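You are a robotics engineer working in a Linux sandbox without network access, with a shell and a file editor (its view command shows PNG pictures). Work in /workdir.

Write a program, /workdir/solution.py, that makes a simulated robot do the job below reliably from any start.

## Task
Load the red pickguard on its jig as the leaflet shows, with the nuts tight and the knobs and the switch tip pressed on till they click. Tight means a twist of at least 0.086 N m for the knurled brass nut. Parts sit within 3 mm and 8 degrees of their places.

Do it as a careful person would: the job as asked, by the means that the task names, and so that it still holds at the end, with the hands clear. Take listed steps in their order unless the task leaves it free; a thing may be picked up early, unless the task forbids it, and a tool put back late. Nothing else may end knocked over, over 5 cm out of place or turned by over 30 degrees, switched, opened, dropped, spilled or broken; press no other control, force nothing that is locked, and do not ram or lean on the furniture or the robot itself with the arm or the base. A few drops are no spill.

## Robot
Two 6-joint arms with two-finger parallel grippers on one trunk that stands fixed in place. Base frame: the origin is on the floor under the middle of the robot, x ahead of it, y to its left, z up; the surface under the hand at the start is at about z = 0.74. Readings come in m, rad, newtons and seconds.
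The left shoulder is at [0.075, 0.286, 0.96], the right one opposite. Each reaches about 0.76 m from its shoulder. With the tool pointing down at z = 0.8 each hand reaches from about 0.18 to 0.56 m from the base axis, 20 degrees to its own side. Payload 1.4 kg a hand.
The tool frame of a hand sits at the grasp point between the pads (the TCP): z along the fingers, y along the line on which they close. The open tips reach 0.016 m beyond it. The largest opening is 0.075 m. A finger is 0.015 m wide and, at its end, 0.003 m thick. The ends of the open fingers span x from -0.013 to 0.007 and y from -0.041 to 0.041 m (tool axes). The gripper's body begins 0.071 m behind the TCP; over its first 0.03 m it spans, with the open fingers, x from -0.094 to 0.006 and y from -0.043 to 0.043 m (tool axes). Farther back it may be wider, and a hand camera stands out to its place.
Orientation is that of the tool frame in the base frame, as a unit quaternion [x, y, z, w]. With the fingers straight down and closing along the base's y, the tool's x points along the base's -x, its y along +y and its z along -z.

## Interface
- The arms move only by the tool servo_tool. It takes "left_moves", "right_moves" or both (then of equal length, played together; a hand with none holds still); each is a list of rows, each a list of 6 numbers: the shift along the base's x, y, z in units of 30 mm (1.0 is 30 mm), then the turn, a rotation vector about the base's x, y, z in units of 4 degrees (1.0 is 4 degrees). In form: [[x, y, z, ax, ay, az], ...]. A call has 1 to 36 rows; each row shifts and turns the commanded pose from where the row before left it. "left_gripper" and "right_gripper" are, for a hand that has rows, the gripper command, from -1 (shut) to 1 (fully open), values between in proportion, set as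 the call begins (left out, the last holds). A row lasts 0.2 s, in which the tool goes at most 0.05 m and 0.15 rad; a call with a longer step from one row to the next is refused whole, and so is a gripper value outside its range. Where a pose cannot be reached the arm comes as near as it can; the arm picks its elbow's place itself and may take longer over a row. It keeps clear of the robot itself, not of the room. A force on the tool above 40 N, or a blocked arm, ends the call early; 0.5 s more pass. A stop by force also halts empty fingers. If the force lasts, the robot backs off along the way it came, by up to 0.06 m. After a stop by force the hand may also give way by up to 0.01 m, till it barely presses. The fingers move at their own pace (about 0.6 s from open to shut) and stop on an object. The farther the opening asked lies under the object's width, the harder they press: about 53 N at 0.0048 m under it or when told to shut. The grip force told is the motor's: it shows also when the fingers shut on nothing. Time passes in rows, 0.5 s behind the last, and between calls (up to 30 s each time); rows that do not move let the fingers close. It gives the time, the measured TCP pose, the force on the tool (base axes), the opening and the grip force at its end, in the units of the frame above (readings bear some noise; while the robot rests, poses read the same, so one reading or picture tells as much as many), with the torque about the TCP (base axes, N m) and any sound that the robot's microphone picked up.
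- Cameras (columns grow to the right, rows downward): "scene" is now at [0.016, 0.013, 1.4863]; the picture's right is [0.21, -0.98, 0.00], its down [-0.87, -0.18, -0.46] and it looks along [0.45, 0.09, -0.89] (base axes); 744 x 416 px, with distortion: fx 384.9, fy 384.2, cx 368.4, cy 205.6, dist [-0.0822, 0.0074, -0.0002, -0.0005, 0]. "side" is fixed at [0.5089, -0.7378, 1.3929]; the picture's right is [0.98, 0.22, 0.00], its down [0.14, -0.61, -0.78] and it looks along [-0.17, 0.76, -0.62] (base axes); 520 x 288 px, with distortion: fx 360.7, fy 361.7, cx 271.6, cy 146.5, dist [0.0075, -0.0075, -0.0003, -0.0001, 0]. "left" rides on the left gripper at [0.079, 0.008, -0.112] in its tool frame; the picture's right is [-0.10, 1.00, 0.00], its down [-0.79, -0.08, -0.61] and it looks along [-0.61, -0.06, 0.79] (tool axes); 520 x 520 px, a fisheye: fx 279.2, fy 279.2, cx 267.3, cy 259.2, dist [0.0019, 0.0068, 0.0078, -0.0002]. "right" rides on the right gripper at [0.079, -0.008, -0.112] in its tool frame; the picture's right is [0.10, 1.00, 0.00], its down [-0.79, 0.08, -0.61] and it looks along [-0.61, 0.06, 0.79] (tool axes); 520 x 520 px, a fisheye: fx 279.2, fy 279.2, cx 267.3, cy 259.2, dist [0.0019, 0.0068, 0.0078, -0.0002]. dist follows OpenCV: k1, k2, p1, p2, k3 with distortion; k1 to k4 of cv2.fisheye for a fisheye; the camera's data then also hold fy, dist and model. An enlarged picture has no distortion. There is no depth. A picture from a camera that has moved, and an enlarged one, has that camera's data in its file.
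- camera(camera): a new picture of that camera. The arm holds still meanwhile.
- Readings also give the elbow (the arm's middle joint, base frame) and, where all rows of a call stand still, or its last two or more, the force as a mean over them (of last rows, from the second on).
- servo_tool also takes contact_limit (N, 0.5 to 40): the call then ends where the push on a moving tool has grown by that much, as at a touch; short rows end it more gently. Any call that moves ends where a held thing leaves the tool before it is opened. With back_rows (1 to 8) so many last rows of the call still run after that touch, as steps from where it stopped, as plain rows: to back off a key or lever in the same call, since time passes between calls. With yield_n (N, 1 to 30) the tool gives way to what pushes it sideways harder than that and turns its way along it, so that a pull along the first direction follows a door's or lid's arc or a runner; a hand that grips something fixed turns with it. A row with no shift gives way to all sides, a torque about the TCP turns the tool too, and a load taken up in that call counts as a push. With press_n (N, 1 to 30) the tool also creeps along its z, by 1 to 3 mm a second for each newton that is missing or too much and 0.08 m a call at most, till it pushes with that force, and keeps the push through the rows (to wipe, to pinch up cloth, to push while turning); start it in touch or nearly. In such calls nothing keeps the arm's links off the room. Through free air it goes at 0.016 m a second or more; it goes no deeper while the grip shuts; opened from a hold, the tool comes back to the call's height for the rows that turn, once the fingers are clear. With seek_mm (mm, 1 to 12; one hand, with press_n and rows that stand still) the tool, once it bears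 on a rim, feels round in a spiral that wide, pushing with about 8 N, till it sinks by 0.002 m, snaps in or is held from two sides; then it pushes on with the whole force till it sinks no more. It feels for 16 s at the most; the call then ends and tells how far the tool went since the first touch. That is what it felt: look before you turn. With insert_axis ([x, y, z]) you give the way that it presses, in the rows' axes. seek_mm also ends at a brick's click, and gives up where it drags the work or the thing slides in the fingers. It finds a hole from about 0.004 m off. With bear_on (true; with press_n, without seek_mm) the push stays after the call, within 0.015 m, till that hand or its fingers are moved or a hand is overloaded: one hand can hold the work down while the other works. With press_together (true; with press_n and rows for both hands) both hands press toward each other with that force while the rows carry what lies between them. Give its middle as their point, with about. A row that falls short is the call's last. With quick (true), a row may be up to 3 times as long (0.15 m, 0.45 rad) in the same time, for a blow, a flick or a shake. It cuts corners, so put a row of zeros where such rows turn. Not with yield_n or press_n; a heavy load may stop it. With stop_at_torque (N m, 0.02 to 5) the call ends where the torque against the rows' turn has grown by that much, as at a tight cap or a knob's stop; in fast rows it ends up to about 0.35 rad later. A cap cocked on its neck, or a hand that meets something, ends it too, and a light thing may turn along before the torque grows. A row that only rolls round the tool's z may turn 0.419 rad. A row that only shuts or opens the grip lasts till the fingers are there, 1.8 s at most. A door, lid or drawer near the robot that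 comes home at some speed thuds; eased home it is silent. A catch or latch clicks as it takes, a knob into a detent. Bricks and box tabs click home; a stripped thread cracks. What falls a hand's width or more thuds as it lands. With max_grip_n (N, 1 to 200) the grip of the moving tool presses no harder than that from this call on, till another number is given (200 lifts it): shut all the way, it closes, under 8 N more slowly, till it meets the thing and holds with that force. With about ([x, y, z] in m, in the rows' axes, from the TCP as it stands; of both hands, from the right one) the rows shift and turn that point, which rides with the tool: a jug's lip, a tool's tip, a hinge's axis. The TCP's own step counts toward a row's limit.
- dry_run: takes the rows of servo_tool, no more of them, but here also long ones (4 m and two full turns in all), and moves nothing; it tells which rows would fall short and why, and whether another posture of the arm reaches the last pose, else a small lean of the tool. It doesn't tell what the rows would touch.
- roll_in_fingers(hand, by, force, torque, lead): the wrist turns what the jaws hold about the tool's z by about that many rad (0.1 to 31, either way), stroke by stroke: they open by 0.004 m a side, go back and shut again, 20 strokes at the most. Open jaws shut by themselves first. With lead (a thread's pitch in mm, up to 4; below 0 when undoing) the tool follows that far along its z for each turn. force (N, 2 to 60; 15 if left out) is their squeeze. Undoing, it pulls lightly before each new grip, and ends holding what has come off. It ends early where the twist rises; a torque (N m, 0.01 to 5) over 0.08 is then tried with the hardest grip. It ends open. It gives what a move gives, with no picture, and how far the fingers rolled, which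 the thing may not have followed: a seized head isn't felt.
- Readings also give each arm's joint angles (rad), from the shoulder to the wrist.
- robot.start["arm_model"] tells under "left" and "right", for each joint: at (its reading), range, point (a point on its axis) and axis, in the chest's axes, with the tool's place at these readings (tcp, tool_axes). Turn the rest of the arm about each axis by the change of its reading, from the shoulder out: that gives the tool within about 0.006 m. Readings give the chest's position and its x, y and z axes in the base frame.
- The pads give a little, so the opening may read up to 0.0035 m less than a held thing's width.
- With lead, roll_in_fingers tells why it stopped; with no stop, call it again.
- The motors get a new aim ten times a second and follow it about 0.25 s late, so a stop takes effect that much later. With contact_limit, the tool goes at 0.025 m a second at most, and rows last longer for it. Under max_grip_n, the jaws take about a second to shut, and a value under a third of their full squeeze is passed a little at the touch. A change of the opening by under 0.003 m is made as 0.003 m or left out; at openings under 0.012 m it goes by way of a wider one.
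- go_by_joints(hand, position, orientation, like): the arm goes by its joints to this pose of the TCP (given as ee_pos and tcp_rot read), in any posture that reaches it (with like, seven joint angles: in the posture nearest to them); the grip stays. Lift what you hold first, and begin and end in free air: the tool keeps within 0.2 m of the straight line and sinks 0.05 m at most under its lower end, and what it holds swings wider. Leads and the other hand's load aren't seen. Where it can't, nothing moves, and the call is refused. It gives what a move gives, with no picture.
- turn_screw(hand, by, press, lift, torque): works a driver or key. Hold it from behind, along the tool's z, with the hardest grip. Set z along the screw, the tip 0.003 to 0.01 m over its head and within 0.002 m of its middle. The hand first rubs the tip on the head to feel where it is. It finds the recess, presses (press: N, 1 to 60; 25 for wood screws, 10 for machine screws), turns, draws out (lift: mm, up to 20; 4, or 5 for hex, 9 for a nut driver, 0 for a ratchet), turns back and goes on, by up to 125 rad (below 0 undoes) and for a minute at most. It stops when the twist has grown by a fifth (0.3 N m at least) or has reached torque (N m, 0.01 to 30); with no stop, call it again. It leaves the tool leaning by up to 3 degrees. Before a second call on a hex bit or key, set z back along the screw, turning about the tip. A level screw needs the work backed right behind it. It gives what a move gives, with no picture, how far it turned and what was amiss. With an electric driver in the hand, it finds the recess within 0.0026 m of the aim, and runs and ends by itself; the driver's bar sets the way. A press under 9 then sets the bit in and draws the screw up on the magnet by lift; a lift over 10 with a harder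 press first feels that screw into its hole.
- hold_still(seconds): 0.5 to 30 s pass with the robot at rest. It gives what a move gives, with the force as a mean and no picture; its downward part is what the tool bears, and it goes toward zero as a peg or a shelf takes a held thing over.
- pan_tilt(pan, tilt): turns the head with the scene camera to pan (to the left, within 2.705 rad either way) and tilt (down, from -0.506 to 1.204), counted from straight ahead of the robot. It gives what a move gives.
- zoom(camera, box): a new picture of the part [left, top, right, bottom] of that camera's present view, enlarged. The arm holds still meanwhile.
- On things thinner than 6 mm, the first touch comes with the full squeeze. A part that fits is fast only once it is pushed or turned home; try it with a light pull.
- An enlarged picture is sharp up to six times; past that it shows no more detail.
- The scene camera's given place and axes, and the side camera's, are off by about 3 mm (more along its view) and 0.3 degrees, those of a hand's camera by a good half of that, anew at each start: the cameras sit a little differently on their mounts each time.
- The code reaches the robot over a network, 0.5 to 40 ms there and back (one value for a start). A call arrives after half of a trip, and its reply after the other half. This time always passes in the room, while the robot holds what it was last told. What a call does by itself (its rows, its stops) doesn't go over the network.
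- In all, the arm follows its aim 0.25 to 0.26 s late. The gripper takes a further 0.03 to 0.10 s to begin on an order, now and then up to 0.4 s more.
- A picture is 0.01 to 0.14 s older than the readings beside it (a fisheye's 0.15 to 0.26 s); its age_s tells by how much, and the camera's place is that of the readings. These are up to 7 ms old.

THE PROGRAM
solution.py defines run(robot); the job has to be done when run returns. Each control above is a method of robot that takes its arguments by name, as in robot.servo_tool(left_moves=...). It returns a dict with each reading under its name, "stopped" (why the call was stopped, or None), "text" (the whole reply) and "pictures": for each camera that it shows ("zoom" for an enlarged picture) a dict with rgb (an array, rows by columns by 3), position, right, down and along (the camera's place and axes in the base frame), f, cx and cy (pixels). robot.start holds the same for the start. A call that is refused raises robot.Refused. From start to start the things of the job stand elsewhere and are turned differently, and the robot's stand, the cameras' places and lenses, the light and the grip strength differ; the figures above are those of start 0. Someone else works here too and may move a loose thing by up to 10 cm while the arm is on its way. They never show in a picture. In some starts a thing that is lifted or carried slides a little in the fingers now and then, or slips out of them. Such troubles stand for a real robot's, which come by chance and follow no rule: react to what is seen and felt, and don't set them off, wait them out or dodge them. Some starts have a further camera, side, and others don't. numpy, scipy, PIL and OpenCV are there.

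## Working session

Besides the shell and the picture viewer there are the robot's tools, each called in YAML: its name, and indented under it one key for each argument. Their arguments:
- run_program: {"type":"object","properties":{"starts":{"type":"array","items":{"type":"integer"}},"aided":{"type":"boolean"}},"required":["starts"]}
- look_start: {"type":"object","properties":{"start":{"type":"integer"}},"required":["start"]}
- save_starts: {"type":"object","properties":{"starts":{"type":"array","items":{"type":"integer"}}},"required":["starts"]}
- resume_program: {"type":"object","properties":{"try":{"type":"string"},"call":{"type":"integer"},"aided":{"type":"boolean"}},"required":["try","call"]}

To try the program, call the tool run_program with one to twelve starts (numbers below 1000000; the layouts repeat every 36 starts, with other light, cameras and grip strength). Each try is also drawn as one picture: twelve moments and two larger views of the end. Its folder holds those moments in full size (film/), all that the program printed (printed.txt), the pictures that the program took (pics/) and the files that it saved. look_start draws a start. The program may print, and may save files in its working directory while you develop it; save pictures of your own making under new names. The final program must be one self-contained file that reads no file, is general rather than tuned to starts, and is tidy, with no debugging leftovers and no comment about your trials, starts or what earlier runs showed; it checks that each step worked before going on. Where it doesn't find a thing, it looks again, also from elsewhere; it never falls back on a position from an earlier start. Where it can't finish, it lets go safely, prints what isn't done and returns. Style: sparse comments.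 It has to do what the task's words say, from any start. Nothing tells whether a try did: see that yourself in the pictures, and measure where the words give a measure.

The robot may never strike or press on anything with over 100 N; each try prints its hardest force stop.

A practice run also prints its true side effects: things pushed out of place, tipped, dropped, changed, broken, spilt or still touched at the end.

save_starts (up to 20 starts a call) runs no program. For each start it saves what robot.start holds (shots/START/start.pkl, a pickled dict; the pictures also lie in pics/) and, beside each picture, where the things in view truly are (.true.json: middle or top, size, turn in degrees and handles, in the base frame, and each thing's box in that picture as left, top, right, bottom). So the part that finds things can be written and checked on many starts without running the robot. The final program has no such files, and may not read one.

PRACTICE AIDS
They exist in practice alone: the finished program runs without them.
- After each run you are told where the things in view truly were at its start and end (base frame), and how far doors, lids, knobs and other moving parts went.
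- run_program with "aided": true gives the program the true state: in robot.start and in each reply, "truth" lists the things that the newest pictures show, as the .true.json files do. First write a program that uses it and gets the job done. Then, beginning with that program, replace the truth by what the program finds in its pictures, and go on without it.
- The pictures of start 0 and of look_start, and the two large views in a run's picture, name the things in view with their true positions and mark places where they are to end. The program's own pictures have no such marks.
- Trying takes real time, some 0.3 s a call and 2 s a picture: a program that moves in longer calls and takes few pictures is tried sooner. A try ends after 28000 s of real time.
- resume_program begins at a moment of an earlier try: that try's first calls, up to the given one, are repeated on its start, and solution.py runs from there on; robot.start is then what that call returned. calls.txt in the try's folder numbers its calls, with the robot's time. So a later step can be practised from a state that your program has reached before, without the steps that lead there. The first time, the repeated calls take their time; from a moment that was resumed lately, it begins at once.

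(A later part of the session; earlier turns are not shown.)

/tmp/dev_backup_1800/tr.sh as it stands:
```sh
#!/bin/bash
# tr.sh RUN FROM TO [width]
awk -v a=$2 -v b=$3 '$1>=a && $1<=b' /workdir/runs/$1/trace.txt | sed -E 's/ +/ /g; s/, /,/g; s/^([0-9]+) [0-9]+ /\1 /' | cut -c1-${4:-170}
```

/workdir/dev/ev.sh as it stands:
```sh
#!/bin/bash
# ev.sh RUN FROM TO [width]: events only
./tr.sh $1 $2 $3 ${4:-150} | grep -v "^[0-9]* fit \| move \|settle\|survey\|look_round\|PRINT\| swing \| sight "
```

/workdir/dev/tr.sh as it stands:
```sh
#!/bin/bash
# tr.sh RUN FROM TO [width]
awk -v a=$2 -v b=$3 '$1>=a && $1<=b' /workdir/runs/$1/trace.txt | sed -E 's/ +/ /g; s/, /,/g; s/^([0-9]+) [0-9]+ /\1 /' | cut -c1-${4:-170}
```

run_program:
  starts: [54,55,56,57,58,59,60,61,252,254,257,261]

```text
start 54: the program ran to its end; ended at 2257 s after 1541 calls; force stops 0; side effects: none; picture: runs/045_start54/film.png
truly, at the start (base frame, m): red pickguard middle [0.419, 0.397, 0.763], turned -96.0 degrees; bare single coil middle [0.597, -0.073, 0.749], turned -93.0 degrees; cream coil cover middle [0.559, -0.165, 0.749], turned -10.0 degrees; new potentiometer middle [0.333, -0.068, 0.758], turned 154.0 degrees; bare single coil middle [0.275, -0.235, 0.749], turned 58.0 degrees; cream coil cover middle [0.426, -0.103, 0.749], turned 15.0 degrees; new potentiometer middle [0.35, -0.213, 0.758], turned 58.0 degrees; bare single coil middle [0.468, -0.04, 0.749], turned 10.0 degrees; cream coil cover middle [0.705, -0.141, 0.749], turned 16.0 degrees; new potentiometer middle [0.549, -0.055, 0.758], turned 130.0 degrees; green blade switch middle [0.24, 0.24, 0.763], turned 158.0 degrees; knurled brass nut middle [0.276, -0.145, 0.747], turned -93.0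 degrees; chrome dome knob middle [0.399, -0.192, 0.749], turned -29.0 degrees; knurled brass nut middle [0.236, 0.049, 0.742], turned 154.0 degrees; chrome dome knob middle [0.459, -0.156, 0.749], turned -9.0 degrees; knurled brass nut middle [0.217, -0.23, 0.742], turned -29.0 degrees
truly, at the end (base frame, m): red pickguard middle [0.422, 0.133, 0.777], turned -90.0 degrees; bare single coil middle [0.385, 0.169, 0.771], turned -101.0 degrees; cream coil cover middle [0.446, 0.169, 0.774], turned 89.0 degrees; new potentiometer middle [0.385, 0.093, 0.78], turned -91.0 degrees; bare single coil middle [0.505, 0.168, 0.771], turned 90.0 degrees; cream coil cover middle [0.506, 0.168, 0.774], turned -91.0 degrees; new potentiometer middle [0.34, 0.083, 0.78], turned -93.0 degrees; bare single coil middle [0.445, 0.168, 0.771], turned -91.0 degrees; cream coil cover middle [0.386, 0.169, 0.774], turned 80.0 degrees; new potentiometer middle [0.305, 0.057, 0.78], turned -94.0 degrees; green blade switch middle [0.437, 0.076, 0.769], turned 40.0 degrees; knurled brass nut middle [0.306, 0.06, 0.781], turned 48.0 degrees; chrome dome knob middle [0.34, 0.086, 0.793], turned 16.0 degrees; knurled brass nut middle [0.34, 0.086, 0.781], turned 150.0 degrees; chrome dome knob middle [0.305, 0.06, 0.793], turned 37.0 degrees; knurled brass nut middle [0.385, 0.096, 0.781], turned 63.0 degrees
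116 Trouble: the coil is not where it was
1541 Done: the pickguard is loaded.
1541 2257 real 2363 cpu 217

start 55: the program ran to its end; ended at 1847 s after 1216 calls; force stops 0; side effects: none; picture: runs/045_start55/film.png
truly, at the start (base frame, m): red pickguard middle [0.527, 0.351, 0.763], turned -88.0 degrees; bare single coil middle [0.625, -0.126, 0.749], turned -81.0 degrees; cream coil cover middle [0.699, -0.216, 0.749], turned 35.0 degrees; new potentiometer middle [0.422, -0.073, 0.758], turned -42.0 degrees; bare single coil middle [0.572, -0.113, 0.749], turned -86.0 degrees; cream coil cover middle [0.566, -0.212, 0.749], turned -123.0 degrees; new potentiometer middle [0.699, -0.29, 0.758], turned -132.0 degrees; bare single coil middle [0.567, -0.037, 0.749], turned -177.0 degrees; cream coil cover middle [0.313, -0.206, 0.749], turned -100.0 degrees; new potentiometer middle [0.417, -0.173, 0.758], turned 4.0 degrees; green blade switch middle [0.343, 0.11, 0.763], turned 97.0 degrees; knurled brass nut middle [0.652, -0.267, 0.742], turned 93.0 degrees; chrome dome knob middle [0.415, -0.286, 0.749], turned -97.0 degrees; knurled brass nut middle [0.731, -0.164, 0.742], turned 7.0 degrees; chrome dome knob middle [0.495, -0.179, 0.749], turned -154.0 degrees; knurled brass nut middle [0.458, -0.242, 0.742], turned -10.0 degrees
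truly, at the end (base frame, m): red pickguard middle [0.523, 0.084, 0.777], turned -91.0 degrees; bare single coil middle [0.545, 0.119, 0.771], turned 90.0 degrees; cream coil cover middle [0.485, 0.119, 0.774], turned 80.0 degrees; new potentiometer middle [0.44, 0.033, 0.78], turned -91.0 degrees; bare single coil middle [0.605, 0.119, 0.771], turned -91.0 degrees; cream coil cover middle [0.545, 0.119, 0.774], turned -91.0 degrees; new potentiometer middle [0.405, 0.007, 0.78], turned -90.0 degrees; bare single coil middle [0.485, 0.119, 0.771], turned -100.0 degrees; cream coil cover middle [0.606, 0.119, 0.774], turned -91.0 degrees; new potentiometer middle [0.485, 0.043, 0.78], turned -93.0 degrees; green blade switch middle [0.537, 0.027, 0.769], turned 40.0 degrees; knurled brass nut middle [0.7, -0.273, 0.742], turned 96.0 degrees; chrome dome knob middle [0.415, -0.286, 0.749], turned -97.0 degrees; chrome dome knob middle [0.495, -0.179, 0.749], turned -154.0 degrees; knurled brass nut middle [0.485, 0.046, 0.781], turned 17.0 degrees; chrome dome knob middle [0.485, -0.124, 0.749], turned 9.0 degrees
1013 Trouble: the fingers did not close on the nut
1045 Trouble: the fingers did not close on the nut
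1078 Trouble: the fingers did not close on the nut
1110 Trouble: the fingers did not close on the nut
1143 Trouble: the fingers did not close on the nut
1178 Trouble: the fingers did not close on the nut
1210 Trouble: the fingers did not close on the nut
1210 Stopped: the fingers did not close on the nut
1216 Not done: nut, nut, knob, knob, knob, switch tip
1216 1847 real 1864 cpu 290

start 56: the program ran to its end; ended at 3332 s after 2071 calls; force stops 0; side effects: none; picture: runs/045_start56/film.png
truly, at the start (base frame, m): red pickguard middle [0.494, 0.395, 0.763], turned -90.0 degrees; bare single coil middle [0.645, -0.201, 0.749], turned 37.0 degrees; cream coil cover middle [0.696, -0.129, 0.749], turned -9.0 degrees; new potentiometer middle [0.369, -0.163, 0.758], turned 165.0 degrees; bare single coil middle [0.512, -0.056, 0.749], turned -91.0 degrees; cream coil cover middle [0.489, -0.156, 0.749], turned -138.0 degrees; new potentiometer middle [0.371, -0.031, 0.758], turned -105.0 degrees; bare single coil middle [0.553, -0.074, 0.749], turned -89.0 degrees; cream coil cover middle [0.382, -0.21, 0.749], turned 172.0 degrees; new potentiometer middle [0.46, -0.244, 0.758], turned 157.0 degrees; green blade switch middle [0.273, 0.182, 0.763], turned -92.0 degrees; chrome dome knob middle [0.549, -0.198, 0.749], turned -10.0 degrees; knurled brass nut middle [0.467, -0.06, 0.742], turned -158.0 degrees; chrome dome knob middle [0.424, -0.066, 0.749], turned 30.0 degrees; knurled brass nut middle [0.316, 0.077, 0.742], turned 26.0 degrees; chrome dome knob middle [0.396, -0.111, 0.749], turned -58.0 degrees
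truly, at the end (base frame, m): red pickguard middle [0.472, 0.135, 0.777], turned -90.0 degrees; bare single coil middle [0.435, 0.169, 0.771], turned 80.0 degrees; cream coil cover middle [0.435, 0.169, 0.774], turned -100.0 degrees; new potentiometer middle [0.39, 0.083, 0.78], turned -93.0 degrees; bare single coil middle [0.555, 0.17, 0.771], turned -90.0 degrees; cream coil cover middle [0.495, 0.17, 0.774], turned -90.0 degrees; new potentiometer middle [0.435, 0.093, 0.78], turned -91.0 degrees; bare single coil middle [0.495, 0.169, 0.771], turned -91.0 degrees; cream coil cover middle [0.555, 0.17, 0.774], turned 90.0 degrees; new potentiometer middle [0.355, 0.057, 0.78], turned -94.0 degrees; green blade switch middle [0.487, 0.077, 0.769], turned -140.0 degrees; knurled brass nut middle [0.39, 0.086, 0.781], turned -34.0 degrees; chrome dome knob middle [0.355, 0.06, 0.793], turned 3.0 degrees; knurled brass nut middle [0.435, 0.096, 0.781], turned -102.0 degrees; chrome dome knob middle [0.39, 0.086, 0.793], turned -49.0 degrees; knurled brass nut middle [0.355, 0.06, 0.781], turned -61.0 degrees
147 Trouble: the coil is not where it was
665 Trouble: the fingers did not close on the nut
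705 Trouble: the fingers did not close on the nut
744 Trouble: the fingers did not close on the nut
777 Trouble: the fingers did not close on the nut
811 Trouble: the fingers did not close on the nut
2071 Done: the pickguard is loaded.
2071 3332 real 3564 cpu 607

start 57: the program ran to its end; ended at 2023 s after 1480 calls; force stops 0; side effects: none; picture: runs/045_start57/film.png
truly, at the start (base frame, m): red pickguard middle [0.38, 0.315, 0.763], turned -91.0 degrees; bare single coil middle [0.663, -0.247, 0.749], turned -93.0 degrees; cream coil cover middle [0.58, -0.25, 0.749], turned 39.0 degrees; new potentiometer middle [0.243, 0.109, 0.758], turned 135.0 degrees; bare single coil middle [0.514, -0.096, 0.749], turned -93.0 degrees; cream coil cover middle [0.47, -0.217, 0.749], turned -47.0 degrees; new potentiometer middle [0.325, -0.221, 0.758], turned 147.0 degrees; bare single coil middle [0.453, -0.119, 0.749], turned -77.0 degrees; cream coil cover middle [0.557, -0.138, 0.749], turned 90.0 degrees; new potentiometer middle [0.232, 0.046, 0.758], turned -79.0 degrees; green blade switch middle [0.226, 0.167, 0.763], turned 135.0 degrees; knurled brass nut middle [0.396, -0.097, 0.742], turned -158.0 degrees; chrome dome knob middle [0.343, -0.089, 0.749], turned 170.0 degrees; knurled brass nut middle [0.226, -0.265, 0.742], turned 71.0 degrees; chrome dome knob middle [0.325, -0.165, 0.749], turned -169.0 degrees; knurled brass nut middle [0.372, -0.288, 0.742], turned 63.0 degrees
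truly, at the end (base frame, m): red pickguard middle [0.422, 0.084, 0.777], turned -90.0 degrees; bare single coil middle [0.385, 0.119, 0.771], turned -100.0 degrees; cream coil cover middle [0.385, 0.119, 0.774], turned 79.0 degrees; new potentiometer middle [0.34, 0.033, 0.78], turned -90.0 degrees; bare single coil middle [0.445, 0.119, 0.771], turned -90.0 degrees; cream coil cover middle [0.506, 0.118, 0.774], turned -91.0 degrees; new potentiometer middle [0.305, 0.007, 0.78], turned -92.0 degrees; bare single coil middle [0.505, 0.119, 0.771], turned -91.0 degrees; cream coil cover middle [0.445, 0.119, 0.774], turned 89.0 degrees; new potentiometer middle [0.385, 0.043, 0.78], turned -93.0 degrees; green blade switch middle [0.437, 0.028, 0.769], turned 40.0 degrees; knurled brass nut middle [0.305, 0.01, 0.781], turned -101.0 degrees; chrome dome knob middle [0.305, 0.01, 0.793], turned 80.0 degrees; knurled brass nut middle [0.385, 0.046, 0.781], turned 124.0 degrees; chrome dome knob middle [0.34, 0.036, 0.793], turned -155.0 degrees; knurled brass nut middle [0.34, 0.036, 0.781], turned 76.0 degrees
1359 Trouble: the switch tip is not to be found
1480 Done: the pickguard is loaded.
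1480 2023 real 2363 cpu 128

start 58: the program ran to its end; ended at 2506 s after 1615 calls; force stops 0; side effects: none; picture: runs/045_start58/film.png
truly, at the start (base frame, m): red pickguard middle [0.435, 0.198, 0.763], turned -93.0 degrees; bare single coil middle [0.65, -0.311, 0.749], turned 151.0 degrees; cream coil cover middle [0.524, -0.283, 0.749], turned 67.0 degrees; new potentiometer middle [0.238, 0.119, 0.758], turned 176.0 degrees; bare single coil middle [0.242, -0.387, 0.749], turned -104.0 degrees; cream coil cover middle [0.515, -0.391, 0.749], turned 91.0 degrees; new potentiometer middle [0.453, -0.224, 0.758], turned -126.0 degrees; bare single coil middle [0.249, -0.111, 0.749], turned -121.0 degrees; cream coil cover middle [0.347, -0.322, 0.749], turned 6.0 degrees; new potentiometer middle [0.523, -0.208, 0.758], turned -127.0 degrees; green blade switch middle [0.243, 0.302, 0.763], turned 168.0 degrees; knurled brass nut middle [0.329, -0.256, 0.742], turned 2.0 degrees; chrome dome knob middle [0.414, -0.371, 0.749], turned 88.0 degrees; chrome dome knob middle [0.371, -0.166, 0.749], turned 144.0 degrees; knurled brass nut middle [0.387, -0.248, 0.742], turned 14.0 degrees; chrome dome knob middle [0.321, -0.39, 0.749], turned -87.0 degrees
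truly, at the end (base frame, m): red pickguard middle [0.422, -0.016, 0.777], turned -90.0 degrees; bare single coil middle [0.385, 0.019, 0.771], turned -100.0 degrees; cream coil cover middle [0.385, 0.019, 0.774], turned 79.0 degrees; new potentiometer middle [0.385, -0.057, 0.78], turned -93.0 degrees; bare single coil middle [0.505, 0.019, 0.771], turned 89.0 degrees; cream coil cover middle [0.445, 0.019, 0.774], turned -91.0 degrees; new potentiometer middle [0.34, -0.067, 0.78], turned -92.0 degrees; bare single coil middle [0.445, 0.019, 0.771], turned -91.0 degrees; cream coil cover middle [0.506, 0.018, 0.774], turned 89.0 degrees; new potentiometer middle [0.305, -0.093, 0.78], turned -93.0 degrees; green blade switch middle [0.437, -0.073, 0.769], turned -140.0 degrees; knurled brass nut middle [0.385, -0.054, 0.781], turned 151.0 degrees; chrome dome knob middle [0.305, -0.09, 0.793], turned 43.0 degrees; chrome dome knob middle [0.34, -0.064, 0.793], turned 171.0 degrees; knurled brass nut middle [0.34, -0.064, 0.781], turned 156.0 degrees; chrome dome knob middle [0.385, -0.054, 0.793], turned -162.0 degrees
1496 Trouble: the switch tip is out of reach
1513 Trouble: the switch tip is out of reach
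1530 Trouble: the switch tip is out of reach
1547 Trouble: the switch tip is out of reach
1564 Trouble: the switch tip is out of reach
1581 Trouble: the switch tip is out of reach
1613 Trouble: the switch tip is out of reach
1613 Stopped: the switch tip is out of reach
1615 Not done: switch tip
1615 2506 real 3406 cpu 974

start 59: the program ran to its end; ended at 2970 s after 2286 calls; force stops 1, the hardest at 40 N; side effects: none; picture: runs/045_start59/film.png
truly, at the start (base frame, m): red pickguard middle [0.49, 0.256, 0.763], turned -89.0 degrees; bare single coil middle [0.649, -0.195, 0.749], turned 83.0 degrees; cream coil cover middle [0.605, -0.309, 0.749], turned -126.0 degrees; new potentiometer middle [0.455, -0.218, 0.758], turned 82.0 degrees; bare single coil middle [0.345, 0.018, 0.749], turned -93.0 degrees; cream coil cover middle [0.538, -0.283, 0.749], turned -74.0 degrees; new potentiometer middle [0.407, -0.186, 0.758], turned 105.0 degrees; bare single coil middle [0.511, -0.183, 0.749], turned 73.0 degrees; cream coil cover middle [0.471, -0.333, 0.749], turned 67.0 degrees; new potentiometer middle [0.578, -0.141, 0.758], turned -123.0 degrees; green blade switch middle [0.324, 0.285, 0.763], turned 85.0 degrees; knurled brass nut middle [0.426, -0.115, 0.742], turned -31.0 degrees; chrome dome knob middle [0.707, -0.342, 0.749], turned 64.0 degrees; knurled brass nut middle [0.451, -0.159, 0.742], turned -55.0 degrees; chrome dome knob middle [0.312, -0.212, 0.749], turned -32.0 degrees; knurled brass nut middle [0.423, -0.3, 0.742], turned 83.0 degrees
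truly, at the end (base frame, m): red pickguard middle [0.523, 0.035, 0.777], turned -90.0 degrees; bare single coil middle [0.485, 0.069, 0.771], turned 80.0 degrees; cream coil cover middle [0.485, 0.069, 0.774], turned 80.0 degrees; new potentiometer middle [0.44, -0.017, 0.78], turned -93.0 degrees; bare single coil middle [0.605, 0.069, 0.771], turned -90.0 degrees; cream coil cover middle [0.545, 0.069, 0.774], turned 90.0 degrees; new potentiometer middle [0.485, -0.007, 0.78], turned -92.0 degrees; bare single coil middle [0.545, 0.069, 0.771], turned 90.0 degrees; cream coil cover middle [0.605, 0.069, 0.774], turned -90.0 degrees; new potentiometer middle [0.405, -0.043, 0.78], turned -93.0 degrees; green blade switch middle [0.538, -0.023, 0.769], turned 40.0 degrees; chrome dome knob middle [0.405, -0.04, 0.793], turned -27.0 degrees; knurled brass nut middle [0.405, -0.04, 0.781], turned 53.0 degrees; chrome dome knob middle [0.485, -0.004, 0.793], turned -108.0 degrees; knurled brass nut middle [0.485, -0.004, 0.781], turned 155.0 degrees; chrome dome knob middle [0.44, -0.014, 0.793], turned -150.0 degrees
975 Trouble: the fingers did not close on the nut
1507 Trouble: the right arm was stopped on its way
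1563 Trouble: the fingers did not close on the knob
1591 Trouble: the fingers did not close on the knob
1619 Trouble: the fingers did not close on the knob
1929 Trouble: the knob does not go into its place
2072 Trouble: the knob is not where it was
2210 Trouble: a pose is out of reach
2286 Done: the pickguard is loaded.
2286 2970 real 3289 cpu 320

start 60: the program ran to its end; ended at 2039 s after 1471 calls; force stops 0; side effects: none; picture: runs/045_start60/film.png
truly, at the start (base frame, m): red pickguard middle [0.442, 0.408, 0.763], turned -88.0 degrees; bare single coil middle [0.514, -0.027, 0.749], turned -84.0 degrees; cream coil cover middle [0.675, -0.131, 0.749], turned 29.0 degrees; new potentiometer middle [0.364, -0.042, 0.758], turned -179.0 degrees; bare single coil middle [0.44, -0.016, 0.749], turned -33.0 degrees; cream coil cover middle [0.589, -0.065, 0.749], turned -90.0 degrees; new potentiometer middle [0.489, 0.051, 0.758], turned -145.0 degrees; bare single coil middle [0.319, -0.149, 0.749], turned -73.0 degrees; cream coil cover middle [0.442, -0.131, 0.749], turned 29.0 degrees; new potentiometer middle [0.523, -0.112, 0.758], turned -32.0 degrees; green blade switch middle [0.233, 0.43, 0.763], turned 15.0 degrees; knurled brass nut middle [0.239, 0.063, 0.742], turned 115.0 degrees; chrome dome knob middle [0.354, 0.007, 0.749], turned 75.0 degrees; knurled brass nut middle [0.234, 0.257, 0.742], turned 145.0 degrees; chrome dome knob middle [0.238, -0.17, 0.749], turned -104.0 degrees; knurled brass nut middle [0.247, 0.131, 0.742], turned -50.0 degrees
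truly, at the end (base frame, m): red pickguard middle [0.423, 0.184, 0.777], turned -90.0 degrees; bare single coil middle [0.385, 0.219, 0.771], turned -100.0 degrees; cream coil cover middle [0.386, 0.219, 0.774], turned 79.0 degrees; new potentiometer middle [0.385, 0.143, 0.78], turned -93.0 degrees; bare single coil middle [0.445, 0.219, 0.771], turned -90.0 degrees; cream coil cover middle [0.446, 0.219, 0.774], turned -90.0 degrees; new potentiometer middle [0.34, 0.133, 0.78], turned -93.0 degrees; bare single coil middle [0.505, 0.219, 0.771], turned -91.0 degrees; cream coil cover middle [0.506, 0.218, 0.774], turned 89.0 degrees; new potentiometer middle [0.305, 0.107, 0.78], turned -94.0 degrees; green blade switch middle [0.437, 0.126, 0.769], turned 40.0 degrees; knurled brass nut middle [0.34, 0.136, 0.781], turned -162.0 degrees; chrome dome knob middle [0.306, 0.11, 0.793], turned 30.0 degrees; knurled brass nut middle [0.385, 0.146, 0.781], turned -155.0 degrees; chrome dome knob middle [0.385, 0.146, 0.793], turned 167.0 degrees; knurled brass nut middle [0.306, 0.11, 0.781], turned -52.0 degrees
132 Trouble: the left arm was stopped
250 Trouble: the right arm was stopped
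1471 Done: the pickguard is loaded.
1471 2039 real 2344 cpu 160

start 61: the program ran to its end; ended at 2097 s after 1488 calls; force stops 0; side effects: none; picture: runs/045_start61/film.png
truly, at the start (base frame, m): red pickguard middle [0.413, 0.215, 0.763], turned -89.0 degrees; bare single coil middle [0.616, -0.299, 0.749], turned 77.0 degrees; cream coil cover middle [0.518, -0.282, 0.749], turned -177.0 degrees; new potentiometer middle [0.508, -0.165, 0.758], turned -15.0 degrees; bare single coil middle [0.458, -0.242, 0.749], turned 3.0 degrees; cream coil cover middle [0.457, -0.393, 0.749], turned 163.0 degrees; new potentiometer middle [0.473, -0.338, 0.758], turned 70.0 degrees; bare single coil middle [0.259, -0.115, 0.749], turned 78.0 degrees; cream coil cover middle [0.428, -0.307, 0.749], turned -93.0 degrees; new potentiometer middle [0.249, -0.382, 0.758], turned -47.0 degrees; green blade switch middle [0.242, 0.113, 0.763], turned -76.0 degrees; chrome dome knob middle [0.345, -0.282, 0.749], turned 93.0 degrees; knurled brass nut middle [0.318, -0.224, 0.742], turned -52.0 degrees; chrome dome knob middle [0.329, -0.363, 0.749], turned 76.0 degrees; knurled brass nut middle [0.28, -0.241, 0.747], turned 137.0 degrees; chrome dome knob middle [0.367, -0.353, 0.749], turned -173.0 degrees
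truly, at the end (base frame, m): red pickguard middle [0.422, -0.016, 0.777], turned -90.0 degrees; bare single coil middle [0.385, 0.018, 0.771], turned 80.0 degrees; cream coil cover middle [0.385, 0.019, 0.774], turned -100.0 degrees; new potentiometer middle [0.305, -0.093, 0.78], turned -93.0 degrees; bare single coil middle [0.445, 0.019, 0.771], turned 90.0 degrees; cream coil cover middle [0.445, 0.02, 0.774], turned -90.0 degrees; new potentiometer middle [0.34, -0.067, 0.78], turned -93.0 degrees; bare single coil middle [0.505, 0.019, 0.771], turned -90.0 degrees; cream coil cover middle [0.505, 0.02, 0.774], turned 90.0 degrees; new potentiometer middle [0.385, -0.057, 0.78], turned -90.0 degrees; green blade switch middle [0.436, -0.073, 0.769], turned -140.0 degrees; chrome dome knob middle [0.34, -0.064, 0.793], turned 123.0 degrees; knurled brass nut middle [0.385, -0.054, 0.781], turned -91.0 degrees; chrome dome knob middle [0.385, -0.054, 0.793], turned 16.0 degrees; knurled brass nut middle [0.305, -0.09, 0.781], turned 133.0 degrees; chrome dome knob middle [0.305, -0.09, 0.793], turned -144.0 degrees
1018 Trouble: the nut is not to be found
1488 Done: the pickguard is loaded.
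1488 2096 real 2350 cpu 190

start 252: the program ran to its end; ended at 2145 s after 1540 calls; force stops 0; side effects: none; picture: runs/045_start252/film.png
truly, at the start (base frame, m): red pickguard middle [0.336, 0.334, 0.763], turned -89.0 degrees; bare single coil middle [0.489, -0.122, 0.749], turned -69.0 degrees; cream coil cover middle [0.674, -0.242, 0.749], turned 7.0 degrees; new potentiometer middle [0.387, -0.071, 0.758], turned 92.0 degrees; bare single coil middle [0.433, -0.094, 0.749], turned -97.0 degrees; cream coil cover middle [0.468, -0.241, 0.749], turned -102.0 degrees; new potentiometer middle [0.18, -0.272, 0.758], turned -175.0 degrees; bare single coil middle [0.295, -0.294, 0.749], turned 91.0 degrees; cream coil cover middle [0.355, -0.145, 0.749], turned -92.0 degrees; new potentiometer middle [0.402, -0.261, 0.758], turned -156.0 degrees; green blade switch middle [0.195, 0.403, 0.763], turned -89.0 degrees; knurled brass nut middle [0.251, -0.253, 0.742], turned -164.0 degrees; chrome dome knob middle [0.316, -0.182, 0.749], turned -19.0 degrees; knurled brass nut middle [0.194, -0.032, 0.742], turned 162.0 degrees; chrome dome knob middle [0.25, -0.186, 0.749], turned -86.0 degrees; knurled brass nut middle [0.17, -0.149, 0.742], turned 170.0 degrees
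truly, at the end (base frame, m): red pickguard middle [0.373, 0.083, 0.777], turned -90.0 degrees; bare single coil middle [0.335, 0.119, 0.771], turned -101.0 degrees; cream coil cover middle [0.336, 0.119, 0.774], turned 79.0 degrees; new potentiometer middle [0.29, 0.032, 0.78], turned -92.0 degrees; bare single coil middle [0.395, 0.119, 0.771], turned -91.0 degrees; cream coil cover middle [0.396, 0.118, 0.774], turned 89.0 degrees; new potentiometer middle [0.335, 0.043, 0.78], turned -94.0 degrees; bare single coil middle [0.455, 0.118, 0.771], turned -91.0 degrees; cream coil cover middle [0.456, 0.118, 0.774], turned -91.0 degrees; new potentiometer middle [0.255, 0.007, 0.78], turned -93.0 degrees; green blade switch middle [0.387, 0.027, 0.769], turned -140.0 degrees; knurled brass nut middle [0.255, 0.01, 0.781], turned 169.0 degrees; chrome dome knob middle [0.29, 0.036, 0.793], turned 26.0 degrees; knurled brass nut middle [0.29, 0.036, 0.781], turned -95.0 degrees; chrome dome knob middle [0.336, 0.046, 0.793], turned -176.0 degrees; knurled brass nut middle [0.336, 0.046, 0.781], turned 28.0 degrees
194 Trouble: the coil has slipped out
1279 Trouble: the right arm was stopped
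1540 Done: the pickguard is loaded.
1540 2145 real 2402 cpu 187

start 254: the program ran to its end; ended at 2054 s after 1485 calls; force stops 0; side effects: none; picture: runs/045_start254/film.png
truly, at the start (base frame, m): red pickguard middle [0.461, 0.425, 0.763], turned -85.0 degrees; bare single coil middle [0.565, 0.009, 0.749], turned -112.0 degrees; cream coil cover middle [0.74, -0.095, 0.749], turned 71.0 degrees; new potentiometer middle [0.275, 0.084, 0.758], turned -39.0 degrees; bare single coil middle [0.545, -0.103, 0.749], turned 164.0 degrees; cream coil cover middle [0.395, -0.191, 0.749], turned 0.0 degrees; new potentiometer middle [0.66, -0.087, 0.758], turned -77.0 degrees; bare single coil middle [0.482, -0.004, 0.749], turned -87.0 degrees; cream coil cover middle [0.534, -0.186, 0.749], turned 167.0 degrees; new potentiometer middle [0.362, -0.04, 0.758], turned 126.0 degrees; green blade switch middle [0.316, 0.485, 0.763], turned -85.0 degrees; knurled brass nut middle [0.425, 0.028, 0.742], turned -96.0 degrees; chrome dome knob middle [0.451, -0.078, 0.749], turned -75.0 degrees; knurled brass nut middle [0.288, 0.189, 0.742], turned 142.0 degrees; chrome dome knob middle [0.352, -0.098, 0.749], turned 168.0 degrees; knurled brass nut middle [0.381, 0.005, 0.742], turned -125.0 degrees
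truly, at the end (base frame, m): red pickguard middle [0.472, 0.184, 0.777], turned -90.0 degrees; bare single coil middle [0.435, 0.219, 0.771], turned -100.0 degrees; cream coil cover middle [0.435, 0.219, 0.774], turned 80.0 degrees; new potentiometer middle [0.435, 0.143, 0.78], turned -93.0 degrees; bare single coil middle [0.495, 0.219, 0.771], turned 90.0 degrees; cream coil cover middle [0.555, 0.22, 0.774], turned 89.0 degrees; new potentiometer middle [0.355, 0.106, 0.78], turned -92.0 degrees; bare single coil middle [0.555, 0.219, 0.771], turned -91.0 degrees; cream coil cover middle [0.495, 0.219, 0.774], turned 90.0 degrees; new potentiometer middle [0.39, 0.133, 0.78], turned -92.0 degrees; green blade switch middle [0.488, 0.127, 0.769], turned -140.0 degrees; knurled brass nut middle [0.355, 0.11, 0.781], turned 3.0 degrees; chrome dome knob middle [0.355, 0.11, 0.793], turned -60.0 degrees; knurled brass nut middle [0.435, 0.146, 0.781], turned -133.0 degrees; chrome dome knob middle [0.435, 0.146, 0.793], turned 78.0 degrees; knurled brass nut middle [0.39, 0.136, 0.781], turned -37.0 degrees
1485 Done: the pickguard is loaded.
1485 2054 real 2243 cpu 177

start 257: the program ran to its end; ended at 1989 s after 1398 calls; force stops 0; side effects: none; picture: runs/045_start257/film.png
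truly, at the start (base frame, m): red pickguard middle [0.382, 0.466, 0.763], turned -92.0 degrees; bare single coil middle [0.463, -0.194, 0.749], turned 176.0 degrees; cream coil cover middle [0.472, -0.109, 0.749], turned -98.0 degrees; new potentiometer middle [0.491, -0.037, 0.758], turned 51.0 degrees; bare single coil middle [0.577, -0.126, 0.749], turned 144.0 degrees; cream coil cover middle [0.315, -0.019, 0.749], turned -173.0 degrees; new potentiometer middle [0.193, -0.162, 0.758], turned 85.0 degrees; bare single coil middle [0.367, 0.048, 0.749], turned -2.0 degrees; cream coil cover middle [0.359, -0.176, 0.749], turned -118.0 degrees; new potentiometer middle [0.404, -0.009, 0.758], turned 61.0 degrees; green blade switch middle [0.174, 0.515, 0.763], turned 43.0 degrees; knurled brass nut middle [0.428, -0.134, 0.742], turned 12.0 degrees; chrome dome knob middle [0.248, -0.18, 0.749], turned 65.0 degrees; knurled brass nut middle [0.284, 0.037, 0.742], turned 142.0 degrees; chrome dome knob middle [0.571, -0.045, 0.749], turned -32.0 degrees; knurled brass nut middle [0.261, -0.082, 0.742], turned 155.0 degrees
truly, at the end (base frame, m): red pickguard middle [0.372, 0.184, 0.777], turned -90.0 degrees; bare single coil middle [0.395, 0.219, 0.771], turned 89.0 degrees; cream coil cover middle [0.335, 0.219, 0.774], turned -101.0 degrees; new potentiometer middle [0.255, 0.107, 0.78], turned -94.0 degrees; bare single coil middle [0.335, 0.219, 0.771], turned -100.0 degrees; cream coil cover middle [0.455, 0.218, 0.774], turned -91.0 degrees; new potentiometer middle [0.335, 0.143, 0.78], turned -93.0 degrees; bare single coil middle [0.455, 0.218, 0.771], turned -91.0 degrees; cream coil cover middle [0.395, 0.219, 0.774], turned -91.0 degrees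; new potentiometer middle [0.29, 0.133, 0.78], turned -94.0 degrees; green blade switch middle [0.388, 0.127, 0.769], turned 40.0 degrees; knurled brass nut middle [0.256, 0.11, 0.781], turned -69.0 degrees; chrome dome knob middle [0.335, 0.146, 0.793], turned -27.0 degrees; knurled brass nut middle [0.291, 0.136, 0.781], turned 123.0 degrees; chrome dome knob middle [0.256, 0.11, 0.793], turned -2.0 degrees; knurled brass nut middle [0.335, 0.146, 0.781], turned -123.0 degrees
1398 Done: the pickguard is loaded.
1398 1989 real 2207 cpu 134

start 261: the program ran to its end; ended at 1887 s after 1403 calls; force stops 0; side effects: none; picture: runs/045_start261/film.png
truly, at the start (base frame, m): red pickguard middle [0.519, 0.225, 0.763], turned -81.0 degrees; bare single coil middle [0.598, -0.203, 0.749], turned -98.0 degrees; cream coil cover middle [0.726, -0.347, 0.749], turned -92.0 degrees; new potentiometer middle [0.332, -0.112, 0.758], turned 82.0 degrees; bare single coil middle [0.537, -0.193, 0.749], turned -87.0 degrees; cream coil cover middle [0.53, -0.282, 0.749], turned 34.0 degrees; new potentiometer middle [0.322, 0.002, 0.758], turned 154.0 degrees; bare single coil middle [0.453, -0.298, 0.749], turned -101.0 degrees; cream coil cover middle [0.603, -0.394, 0.749], turned 1.0 degrees; new potentiometer middle [0.372, -0.351, 0.758], turned 1.0 degrees; green blade switch middle [0.324, 0.256, 0.763], turned -120.0 degrees; knurled brass nut middle [0.326, -0.364, 0.742], turned -88.0 degrees; chrome dome knob middle [0.402, -0.284, 0.749], turned 42.0 degrees; knurled brass nut middle [0.339, 0.068, 0.742], turned -36.0 degrees; chrome dome knob middle [0.436, -0.163, 0.749], turned 74.0 degrees; chrome dome knob middle [0.499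, -0.186, 0.749], turned 95.0 degrees
truly, at the end (base frame, m): red pickguard middle [0.522, -0.015, 0.777], turned -90.0 degrees; bare single coil middle [0.485, 0.019, 0.771], turned -100.0 degrees; cream coil cover middle [0.485, 0.019, 0.774], turned 80.0 degrees; new potentiometer middle [0.44, -0.067, 0.78], turned -93.0 degrees; bare single coil middle [0.545, 0.018, 0.771], turned -91.0 degrees; cream coil cover middle [0.605, 0.019, 0.774], turned 90.0 degrees; new potentiometer middle [0.485, -0.057, 0.78], turned -92.0 degrees; bare single coil middle [0.605, 0.019, 0.771], turned -90.0 degrees; cream coil cover middle [0.545, 0.019, 0.774], turned 89.0 degrees; new potentiometer middle [0.405, -0.093, 0.78], turned -92.0 degrees; green blade switch middle [0.537, -0.073, 0.769], turned -140.0 degrees; knurled brass nut middle [0.485, -0.054, 0.781], turned -35.0 degrees; chrome dome knob middle [0.485, -0.054, 0.793], turned 59.0 degrees; knurled brass nut middle [0.44, -0.064, 0.781], turned -68.0 degrees; chrome dome knob middle [0.44, -0.064, 0.793], turned 90.0 degrees; chrome dome knob middle [0.405, -0.09, 0.793], turned 108.0 degrees
1403 Done: the pickguard is loaded.
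1403 1887 real 2054 cpu 133
```

```bash
cd /workdir/dev; ./tr.sh 045_start55 975 1050 140 | grep -v "fit match\|survey\|look_round\|find_\|PRINT"; ./ev.sh 045_start55 1050 1215 140 | grep "PICK\|grip\|SLID"
```

```text
975 grip (1) 26.8
976 swing (1) True 3.91 twist -0.02 w 26.8 [1.3,0.2,0.4] [-0.0,-0.3,-0.0]
982 settle (5) err 0.3 at [-0.0,0.3,0.9] [0.1,0.3,0.0]
984 fit fit_mounted sup 0.72 n 86 [-0.4,-1.0,1.2] [-0.0,0.1,0.2]
985 fit fit_mounted sup 0.55 n 586 [-0.3,0.4,0.1] [0.0,0.1,-0.0]
985 sight (3) 
985 fit tighten sup 0.35 n 67 [0.2,-0.0,0.1] [0.0,0.0,-0.0]
985 fit tighten sup 0.48 n 67 [0.1,-0.1,-1.4] [-0.0,-0.0,-0.0]
985 fit tighten sup 0.48 n 64 [-0.2,0.0,0.5] [0.1,-0.0,-0.0]
986 settle (1) err 0.5 at [0.5,-0.3,0.4] [-0.0,0.2,0.0]
988 grip (1) 13.8
989 swing (1) True -0.39 twist 0.04 w 13.8 [1.4,-1.4,-0.0] [-0.2,-0.1,0.3]
990 swing (1) True -0.39 twist 0.06 w 13.8 [1.3,-1.7,-0.6] [-0.6,-0.2,0.2]
991 swing (1) True -0.39 twist 0.07 w 13.8 [1.3,-2.3,-0.5] [-0.8,-0.2,0.8]
992 swing (1) True -0.39 twist 0.20 w 13.8 [1.8,-3.0,-0.2] [-1.1,-0.4,1.0]
993 swing (1) True -0.39 twist 0.26 w 13.8 [1.3,-3.5,-0.5] [-1.2,-0.1,2.0]
996 steady_twist (3) 0.220
998 grip (1) 24.8
999 move (1) [0.1,-0.2,1.0] [-0.1,-0.2,-0.0]
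1000 fit fit_mounted sup 0.29 n 153 [0.4,-0.5,-0.1] [0.1,0.1,0.0]
1000 fit fit_mounted sup 0.48 n 138 [0.3,-2.6,2.3] [-0.2,0.1,0.1]
1000 sight (1) 
1000 fit check_seated sup 0.37 n 62 [-0.2,-0.2,0.2] [0.2,-0.1,0.0]
1000 fit refit sup 0.37 n 62 [-0.2,-0.2,-0.0] [0.0,-0.0,0.0]
1000 check_seated (1) SEATED nut [0.0,0.0,-5.5] [-0.0,-0.0,-90.1]
1000 STEP 13 nut
1000 PICK nut right [652.5,-266.4,740.0] w 15.0 lean 32 final
1007 move (1) [-0.0,-0.0,-0.5] [-0.0,0.0,0.0]
1007 settle (0) err 0.0 at [-0.0,-0.0,-0.5] [-0.0,0.0,0.0]
1008 move (1) [-1.2,-0.2,-2.5] [-0.0,0.4,-0.1]
1010 settle (2) err 0.4 at [-0.3,0.3,0.8] [0.3,0.1,-0.1]
1012 grip (1) 0.0
1013 grip (1) 0.0
1013 FAILED Failed('the fingers did not close on the nut') 
1016 grip (1) 11.1
1017 move (1) [0.5,0.1,1.7] [0.0,-0.3,-0.0]
1029 STEP 13 nut
1033 at_rest (0) nut [659.9,-266.6,742.7] tilt 0 sup 0.51
1036 at_rest (0) nut [659.9,-266.5,742.6] tilt 0 sup 0.50
1036 any_way (0) nut [659.9,-266.6,742.7] tilt 0 sup 0.56
1036 inspect (7) nut [659.9,-266.6,740.2] 0
1036 PICK nut right [659.9,-266.6,740.2] w 15.0 lean 42 final
1038 grip (1) 27.4
1041 move (1) [-0.0,0.9,-0.6] [0.1,-0.2,0.3]
1041 settle (0) err 0.9 at [-0.0,0.9,-0.6] [0.1,-0.2,0.3]
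1042 move (1) [0.5,-0.6,0.3] [-0.2,-0.0,-0.2]
1042 settle (0) err 0.8 at [0.5,-0.6,0.3] [-0.2,-0.0,-0.2]
1044 grip (1) 0.0
1045 grip (1) 0.0
1045 FAILED Failed('the fingers did not close on the nut') 
1048 grip (1) 11.1
1049 move (1) [1.3,-0.5,2.3] [-0.1,-0.3,-0.1]
1068 PICK nut right [667.3,-269.7,740.4] w 15.0 lean 42 via [432.7,-215.0]
1070 grip (1) 27.9
1077 grip (1) 0.0
1078 grip (1) 0.0
1081 grip (1) 11.1
1101 PICK nut right [673.8,-267.8,740.4] w 15.0 lean 50 via [432.7,-215.0]
1103 grip (1) 27.6
1109 grip (1) 0.0
1110 grip (1) 0.0
1113 grip (1) 11.1
1133 PICK nut right [680.1,-268.0,740.5] w 15.0 lean 50 via [432.7,-215.0]
1135 grip (1) 27.9
1142 grip (1) 0.0
1143 grip (1) 0.0
1146 grip (1) 11.1
1166 PICK nut right [688.2,-270.8,740.5] w 15.0 lean 42 via [432.7,-215.0]
1168 grip (1) 27.8
1177 grip (1) 0.0
1178 grip (1) 0.0
1181 grip (1) 11.1
1201 PICK nut right [694.0,-272.2,740.5] w 15.0 lean 50 via [432.7,-215.0]
1203 grip (1) 27.6
1209 grip (1) 0.0
1210 grip (1) 0.0
1213 grip (1) 11.1
```

```bash
cd /workdir/dev && ./ev.sh 045_start56 600 880 140 | grep "PICK\|grip\|SLID\|STEP\|CARRIED\|FAILED\|inspect"
```

```text
603 grip (1) 24.9
604 grip (1) 24.1
654 grip (1) 35.0
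656 STEP 12 nut
656 PICK nut left [467.2,-54.5,740.0] w 15.0 lean 22 final
658 grip (1) 26.9
664 grip (1) 0.0
665 grip (1) 0.0
665 FAILED Failed('the fingers did not close on the nut') 
668 grip (1) 10.9
681 STEP 12 nut
688 inspect (7) nut [467.9,-55.0,740.4] -0
688 PICK nut left [467.9,-55.0,740.4] w 15.0 lean 22 final
704 grip (1) 0.3
705 grip (1) 0.3
705 FAILED Failed('the fingers did not close on the nut') 
708 grip (1) 11.2
721 STEP 12 nut
728 inspect (7) nut [467.7,-57.9,740.3] -0
728 PICK nut left [467.7,-57.9,740.3] w 15.0 lean 22 final
743 grip (1) 0.0
744 grip (1) 0.0
744 FAILED Failed('the fingers did not close on the nut') 
747 grip (1) 10.9
760 STEP 12 nut
767 inspect (7) nut [467.3,-57.4,740.6] -0
767 PICK nut left [467.3,-57.4,740.6] w 15.0 lean 22 final
776 grip (1) 0.0
777 grip (1) 0.0
777 FAILED Failed('the fingers did not close on the nut') 
780 grip (1) 10.9
793 STEP 12 nut
800 inspect (7) nut [467.7,-58.6,740.4] -0
800 PICK nut left [467.7,-58.6,740.4] w 15.0 lean 22 final
810 grip (1) 0.0
811 grip (1) 0.0
811 FAILED Failed('the fingers did not close on the nut') 
814 grip (1) 10.9
827 STEP 12 nut
834 inspect (7) nut [467.5,-58.4,740.4] -0
834 PICK nut left [467.5,-58.4,740.4] w 15.0 lean 22 final
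843 grip (1) 14.3
844 grip (1) 13.7
```

```bash
cd /workdir/dev && ./tr.sh 045_start59 1480 1660 150 | grep -v "fit match\|survey\|look_round\|find_\|PRINT\|at_rest" | head -80
```

```text
1483 settle (4) err 0.3 at [0.4,0.1,2.6] [-0.3,-0.4,-0.2]
1487 feel True -0.2,-0.2,1.4 0.1,-0.0,-1.3 0.5,0.2,-1.7 -0.4,-0.3,-3.6 [-0.4,-0.0,-0.2]
1488 descend (1) f 1.5 above 1.5 z 14.2 F [-1.9,-1.0,2.8] 
1489 fit fit_mounted sup 0.55 n 172 [-0.4,-0.3,-1.2] [0.1,0.0,-0.0]
1489 see_held sup 0.56 n 55 [-0.1,-0.0,0.2] [-0.1,0.1,-0.0]
1489 sight (1) part-point [0.2,-0.1,-12.8] -4.7
1490 descend (1) f 5 above 0.4 z 12.4 F [0.0,0.3,6.5] 
1491 ! servo_tool heard: snap
1491 descend (1) f 9 above -0.0 z 10.4 F [-2.2,-0.6,10.3] snap
1493 grip (1) 29.0
1494 move (1) [1.4,1.1,0.7] [0.1,-0.3,0.0]
1495 fit fit_mounted sup 0.56 n 129 [0.1,-0.3,0.1] [0.0,-0.0,-0.0]
1495 sight (1) 
1495 fit check_seated sup 0.57 n 100 [0.3,0.1,0.5] [-0.7,-0.2,0.0]
1495 fit refit sup 0.56 n 100 [0.3,0.3,-0.0] [-0.0,-0.0,0.0]
1495 check_seated (1) SEATED knob [0.3,0.3,0.5] [-0.0,-0.0,0.0]
1495 STEP 16 knob
1495 PICK knob right [604.4,-187.8,740.0] w 19.0 lean 22 final
1499 move (1) [-0.0,-1.1,-1.0] [0.0,0.2,0.0]
1499 settle (0) err 1.1 at [-0.0,-1.1,-1.0] [0.0,0.2,0.0]
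1500 move (1) [0.4,-0.0,-0.1] [-0.0,0.1,0.0]
1500 settle (0) err 0.4 at [0.4,-0.0,-0.1] [-0.0,0.1,0.0]
1502 grip (1) 18.4
1503 grip (1) 17.5
1505 see_held sup 0.64 n 63 [0.8,0.4,0.2] [0.1,-0.0,-0.0]
1507 ! servo_tool stopped in row 7 (right hand): the held thing left the tool; the commanded pose is now the measured one
1507 FAILED Failed('the right arm was stopped on its way') 
1510 grip (1) 10.9
1511 move (1) [0.7,0.6,2.9] [0.1,-0.2,0.1]
1518 STEP 16 knob
1524 any_way (0) lying knob [575.0,-100.4,748.4] tilt 0 sup 0.55
1524 inspect (6) lying knob [575.0,-100.4,738.9] -73
1524 PICK lying knob right [575.0,-100.4,738.9] w 18.7 lean 32 via [433.0,-239.3]
1526 grip (1) 32.9
1529 move (1) [-0.3,-0.3,0.3] [0.1,-0.2,-0.1]
1529 settle (0) err 0.4 at [-0.3,-0.3,0.3] [0.1,-0.2,-0.1]
1530 move (1) [-2.0,-0.9,-2.6] [-0.3,0.6,-0.0]
1533 settle (3) err 1.0 at [-0.9,-0.5,-0.3] [-0.0,0.1,-0.0]
1535 grip (1) 18.0
1536 grip (1) 17.3
1538 see_held sup 0.38 n 42 [-0.2,0.4,-0.2] [0.5,-0.0,-0.3]
1541 move (1) [-1.1,-0.8,-0.3] [0.1,0.2,-0.1]
1544 grip (1) 28.3
1545 move (1) [1.9,0.4,1.9] [-0.0,-0.3,0.1]
1551 any_way (0) knob [425.3,-240.5,749.6] tilt 0 sup 0.44
1551 inspect (6) knob [425.3,-240.5,740.3] -2
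1551 carry_over (13) CARRIED
1551 PICK knob right [425.3,-240.5,740.3] w 19.0 lean -0 final
1553 grip (1) 33.4
1556 move (1) [-1.7,-1.0,-2.0] [-0.0,0.3,-0.1]
1558 settle (2) err 0.9 at [-0.6,-0.7,-0.8] [-0.0,0.2,-0.1]
1559 move (1) [-1.1,-0.3,-0.6] [-0.1,0.4,-0.0]
1560 settle (1) err 0.7 at [-0.6,-0.3,-0.3] [-0.1,0.2,-0.0]
1562 grip (1) 22.9
1563 grip (1) 22.2
1563 FAILED Failed('the fingers did not close on the knob') 
1566 grip (1) 33.1
1567 move (1) [0.8,0.7,0.9] [0.2,-0.3,-0.0]
1574 STEP 16 knob
1580 any_way (0) knob [425.7,-241.8,750.0] tilt 0 sup 0.48
1580 inspect (6) knob [425.7,-241.8,740.6] 3
1580 PICK knob right [425.7,-241.8,740.6] w 19.0 lean -0 final
1582 grip (1) 33.4
1585 move (1) [-0.5,0.2,1.0] [-0.0,0.2,0.2]
1585 settle (0) err 0.5 at [-0.5,0.2,1.0] [-0.0,0.2,0.2]
1586 move (1) [-2.4,-0.5,-1.8] [-0.1,0.5,0.0]
1588 settle (2) err 0.4 at [0.4,-0.0,0.6] [0.0,-0.2,0.0]
1590 grip (1) 23.4
1591 grip (1) 22.6
1591 FAILED Failed('the fingers did not close on the knob') 
1594 grip (1) 33.8
1595 move (1) [1.2,0.4,1.0] [0.0,-0.2,0.0]
1602 STEP 16 knob
1608 any_way (0) knob [426.3,-240.9,749.6] tilt 0 sup 0.47
1608 inspect (6) knob [426.3,-241.0,740.3] 1
1608 PICK knob right [426.3,-241.0,740.3] w 19.0 lean -12 final
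1610 grip (1) 33.0
1613 move (1) [-2.0,-0.0,-1.8] [0.1,0.2,-0.0]
1615 settle (2) err 0.4 at [-0.4,-0.0,0.9] [0.1,-0.4,0.1]
1616 move (1) [-0.5,-0.4,-0.2] [0.0,0.1,-0.0]
```

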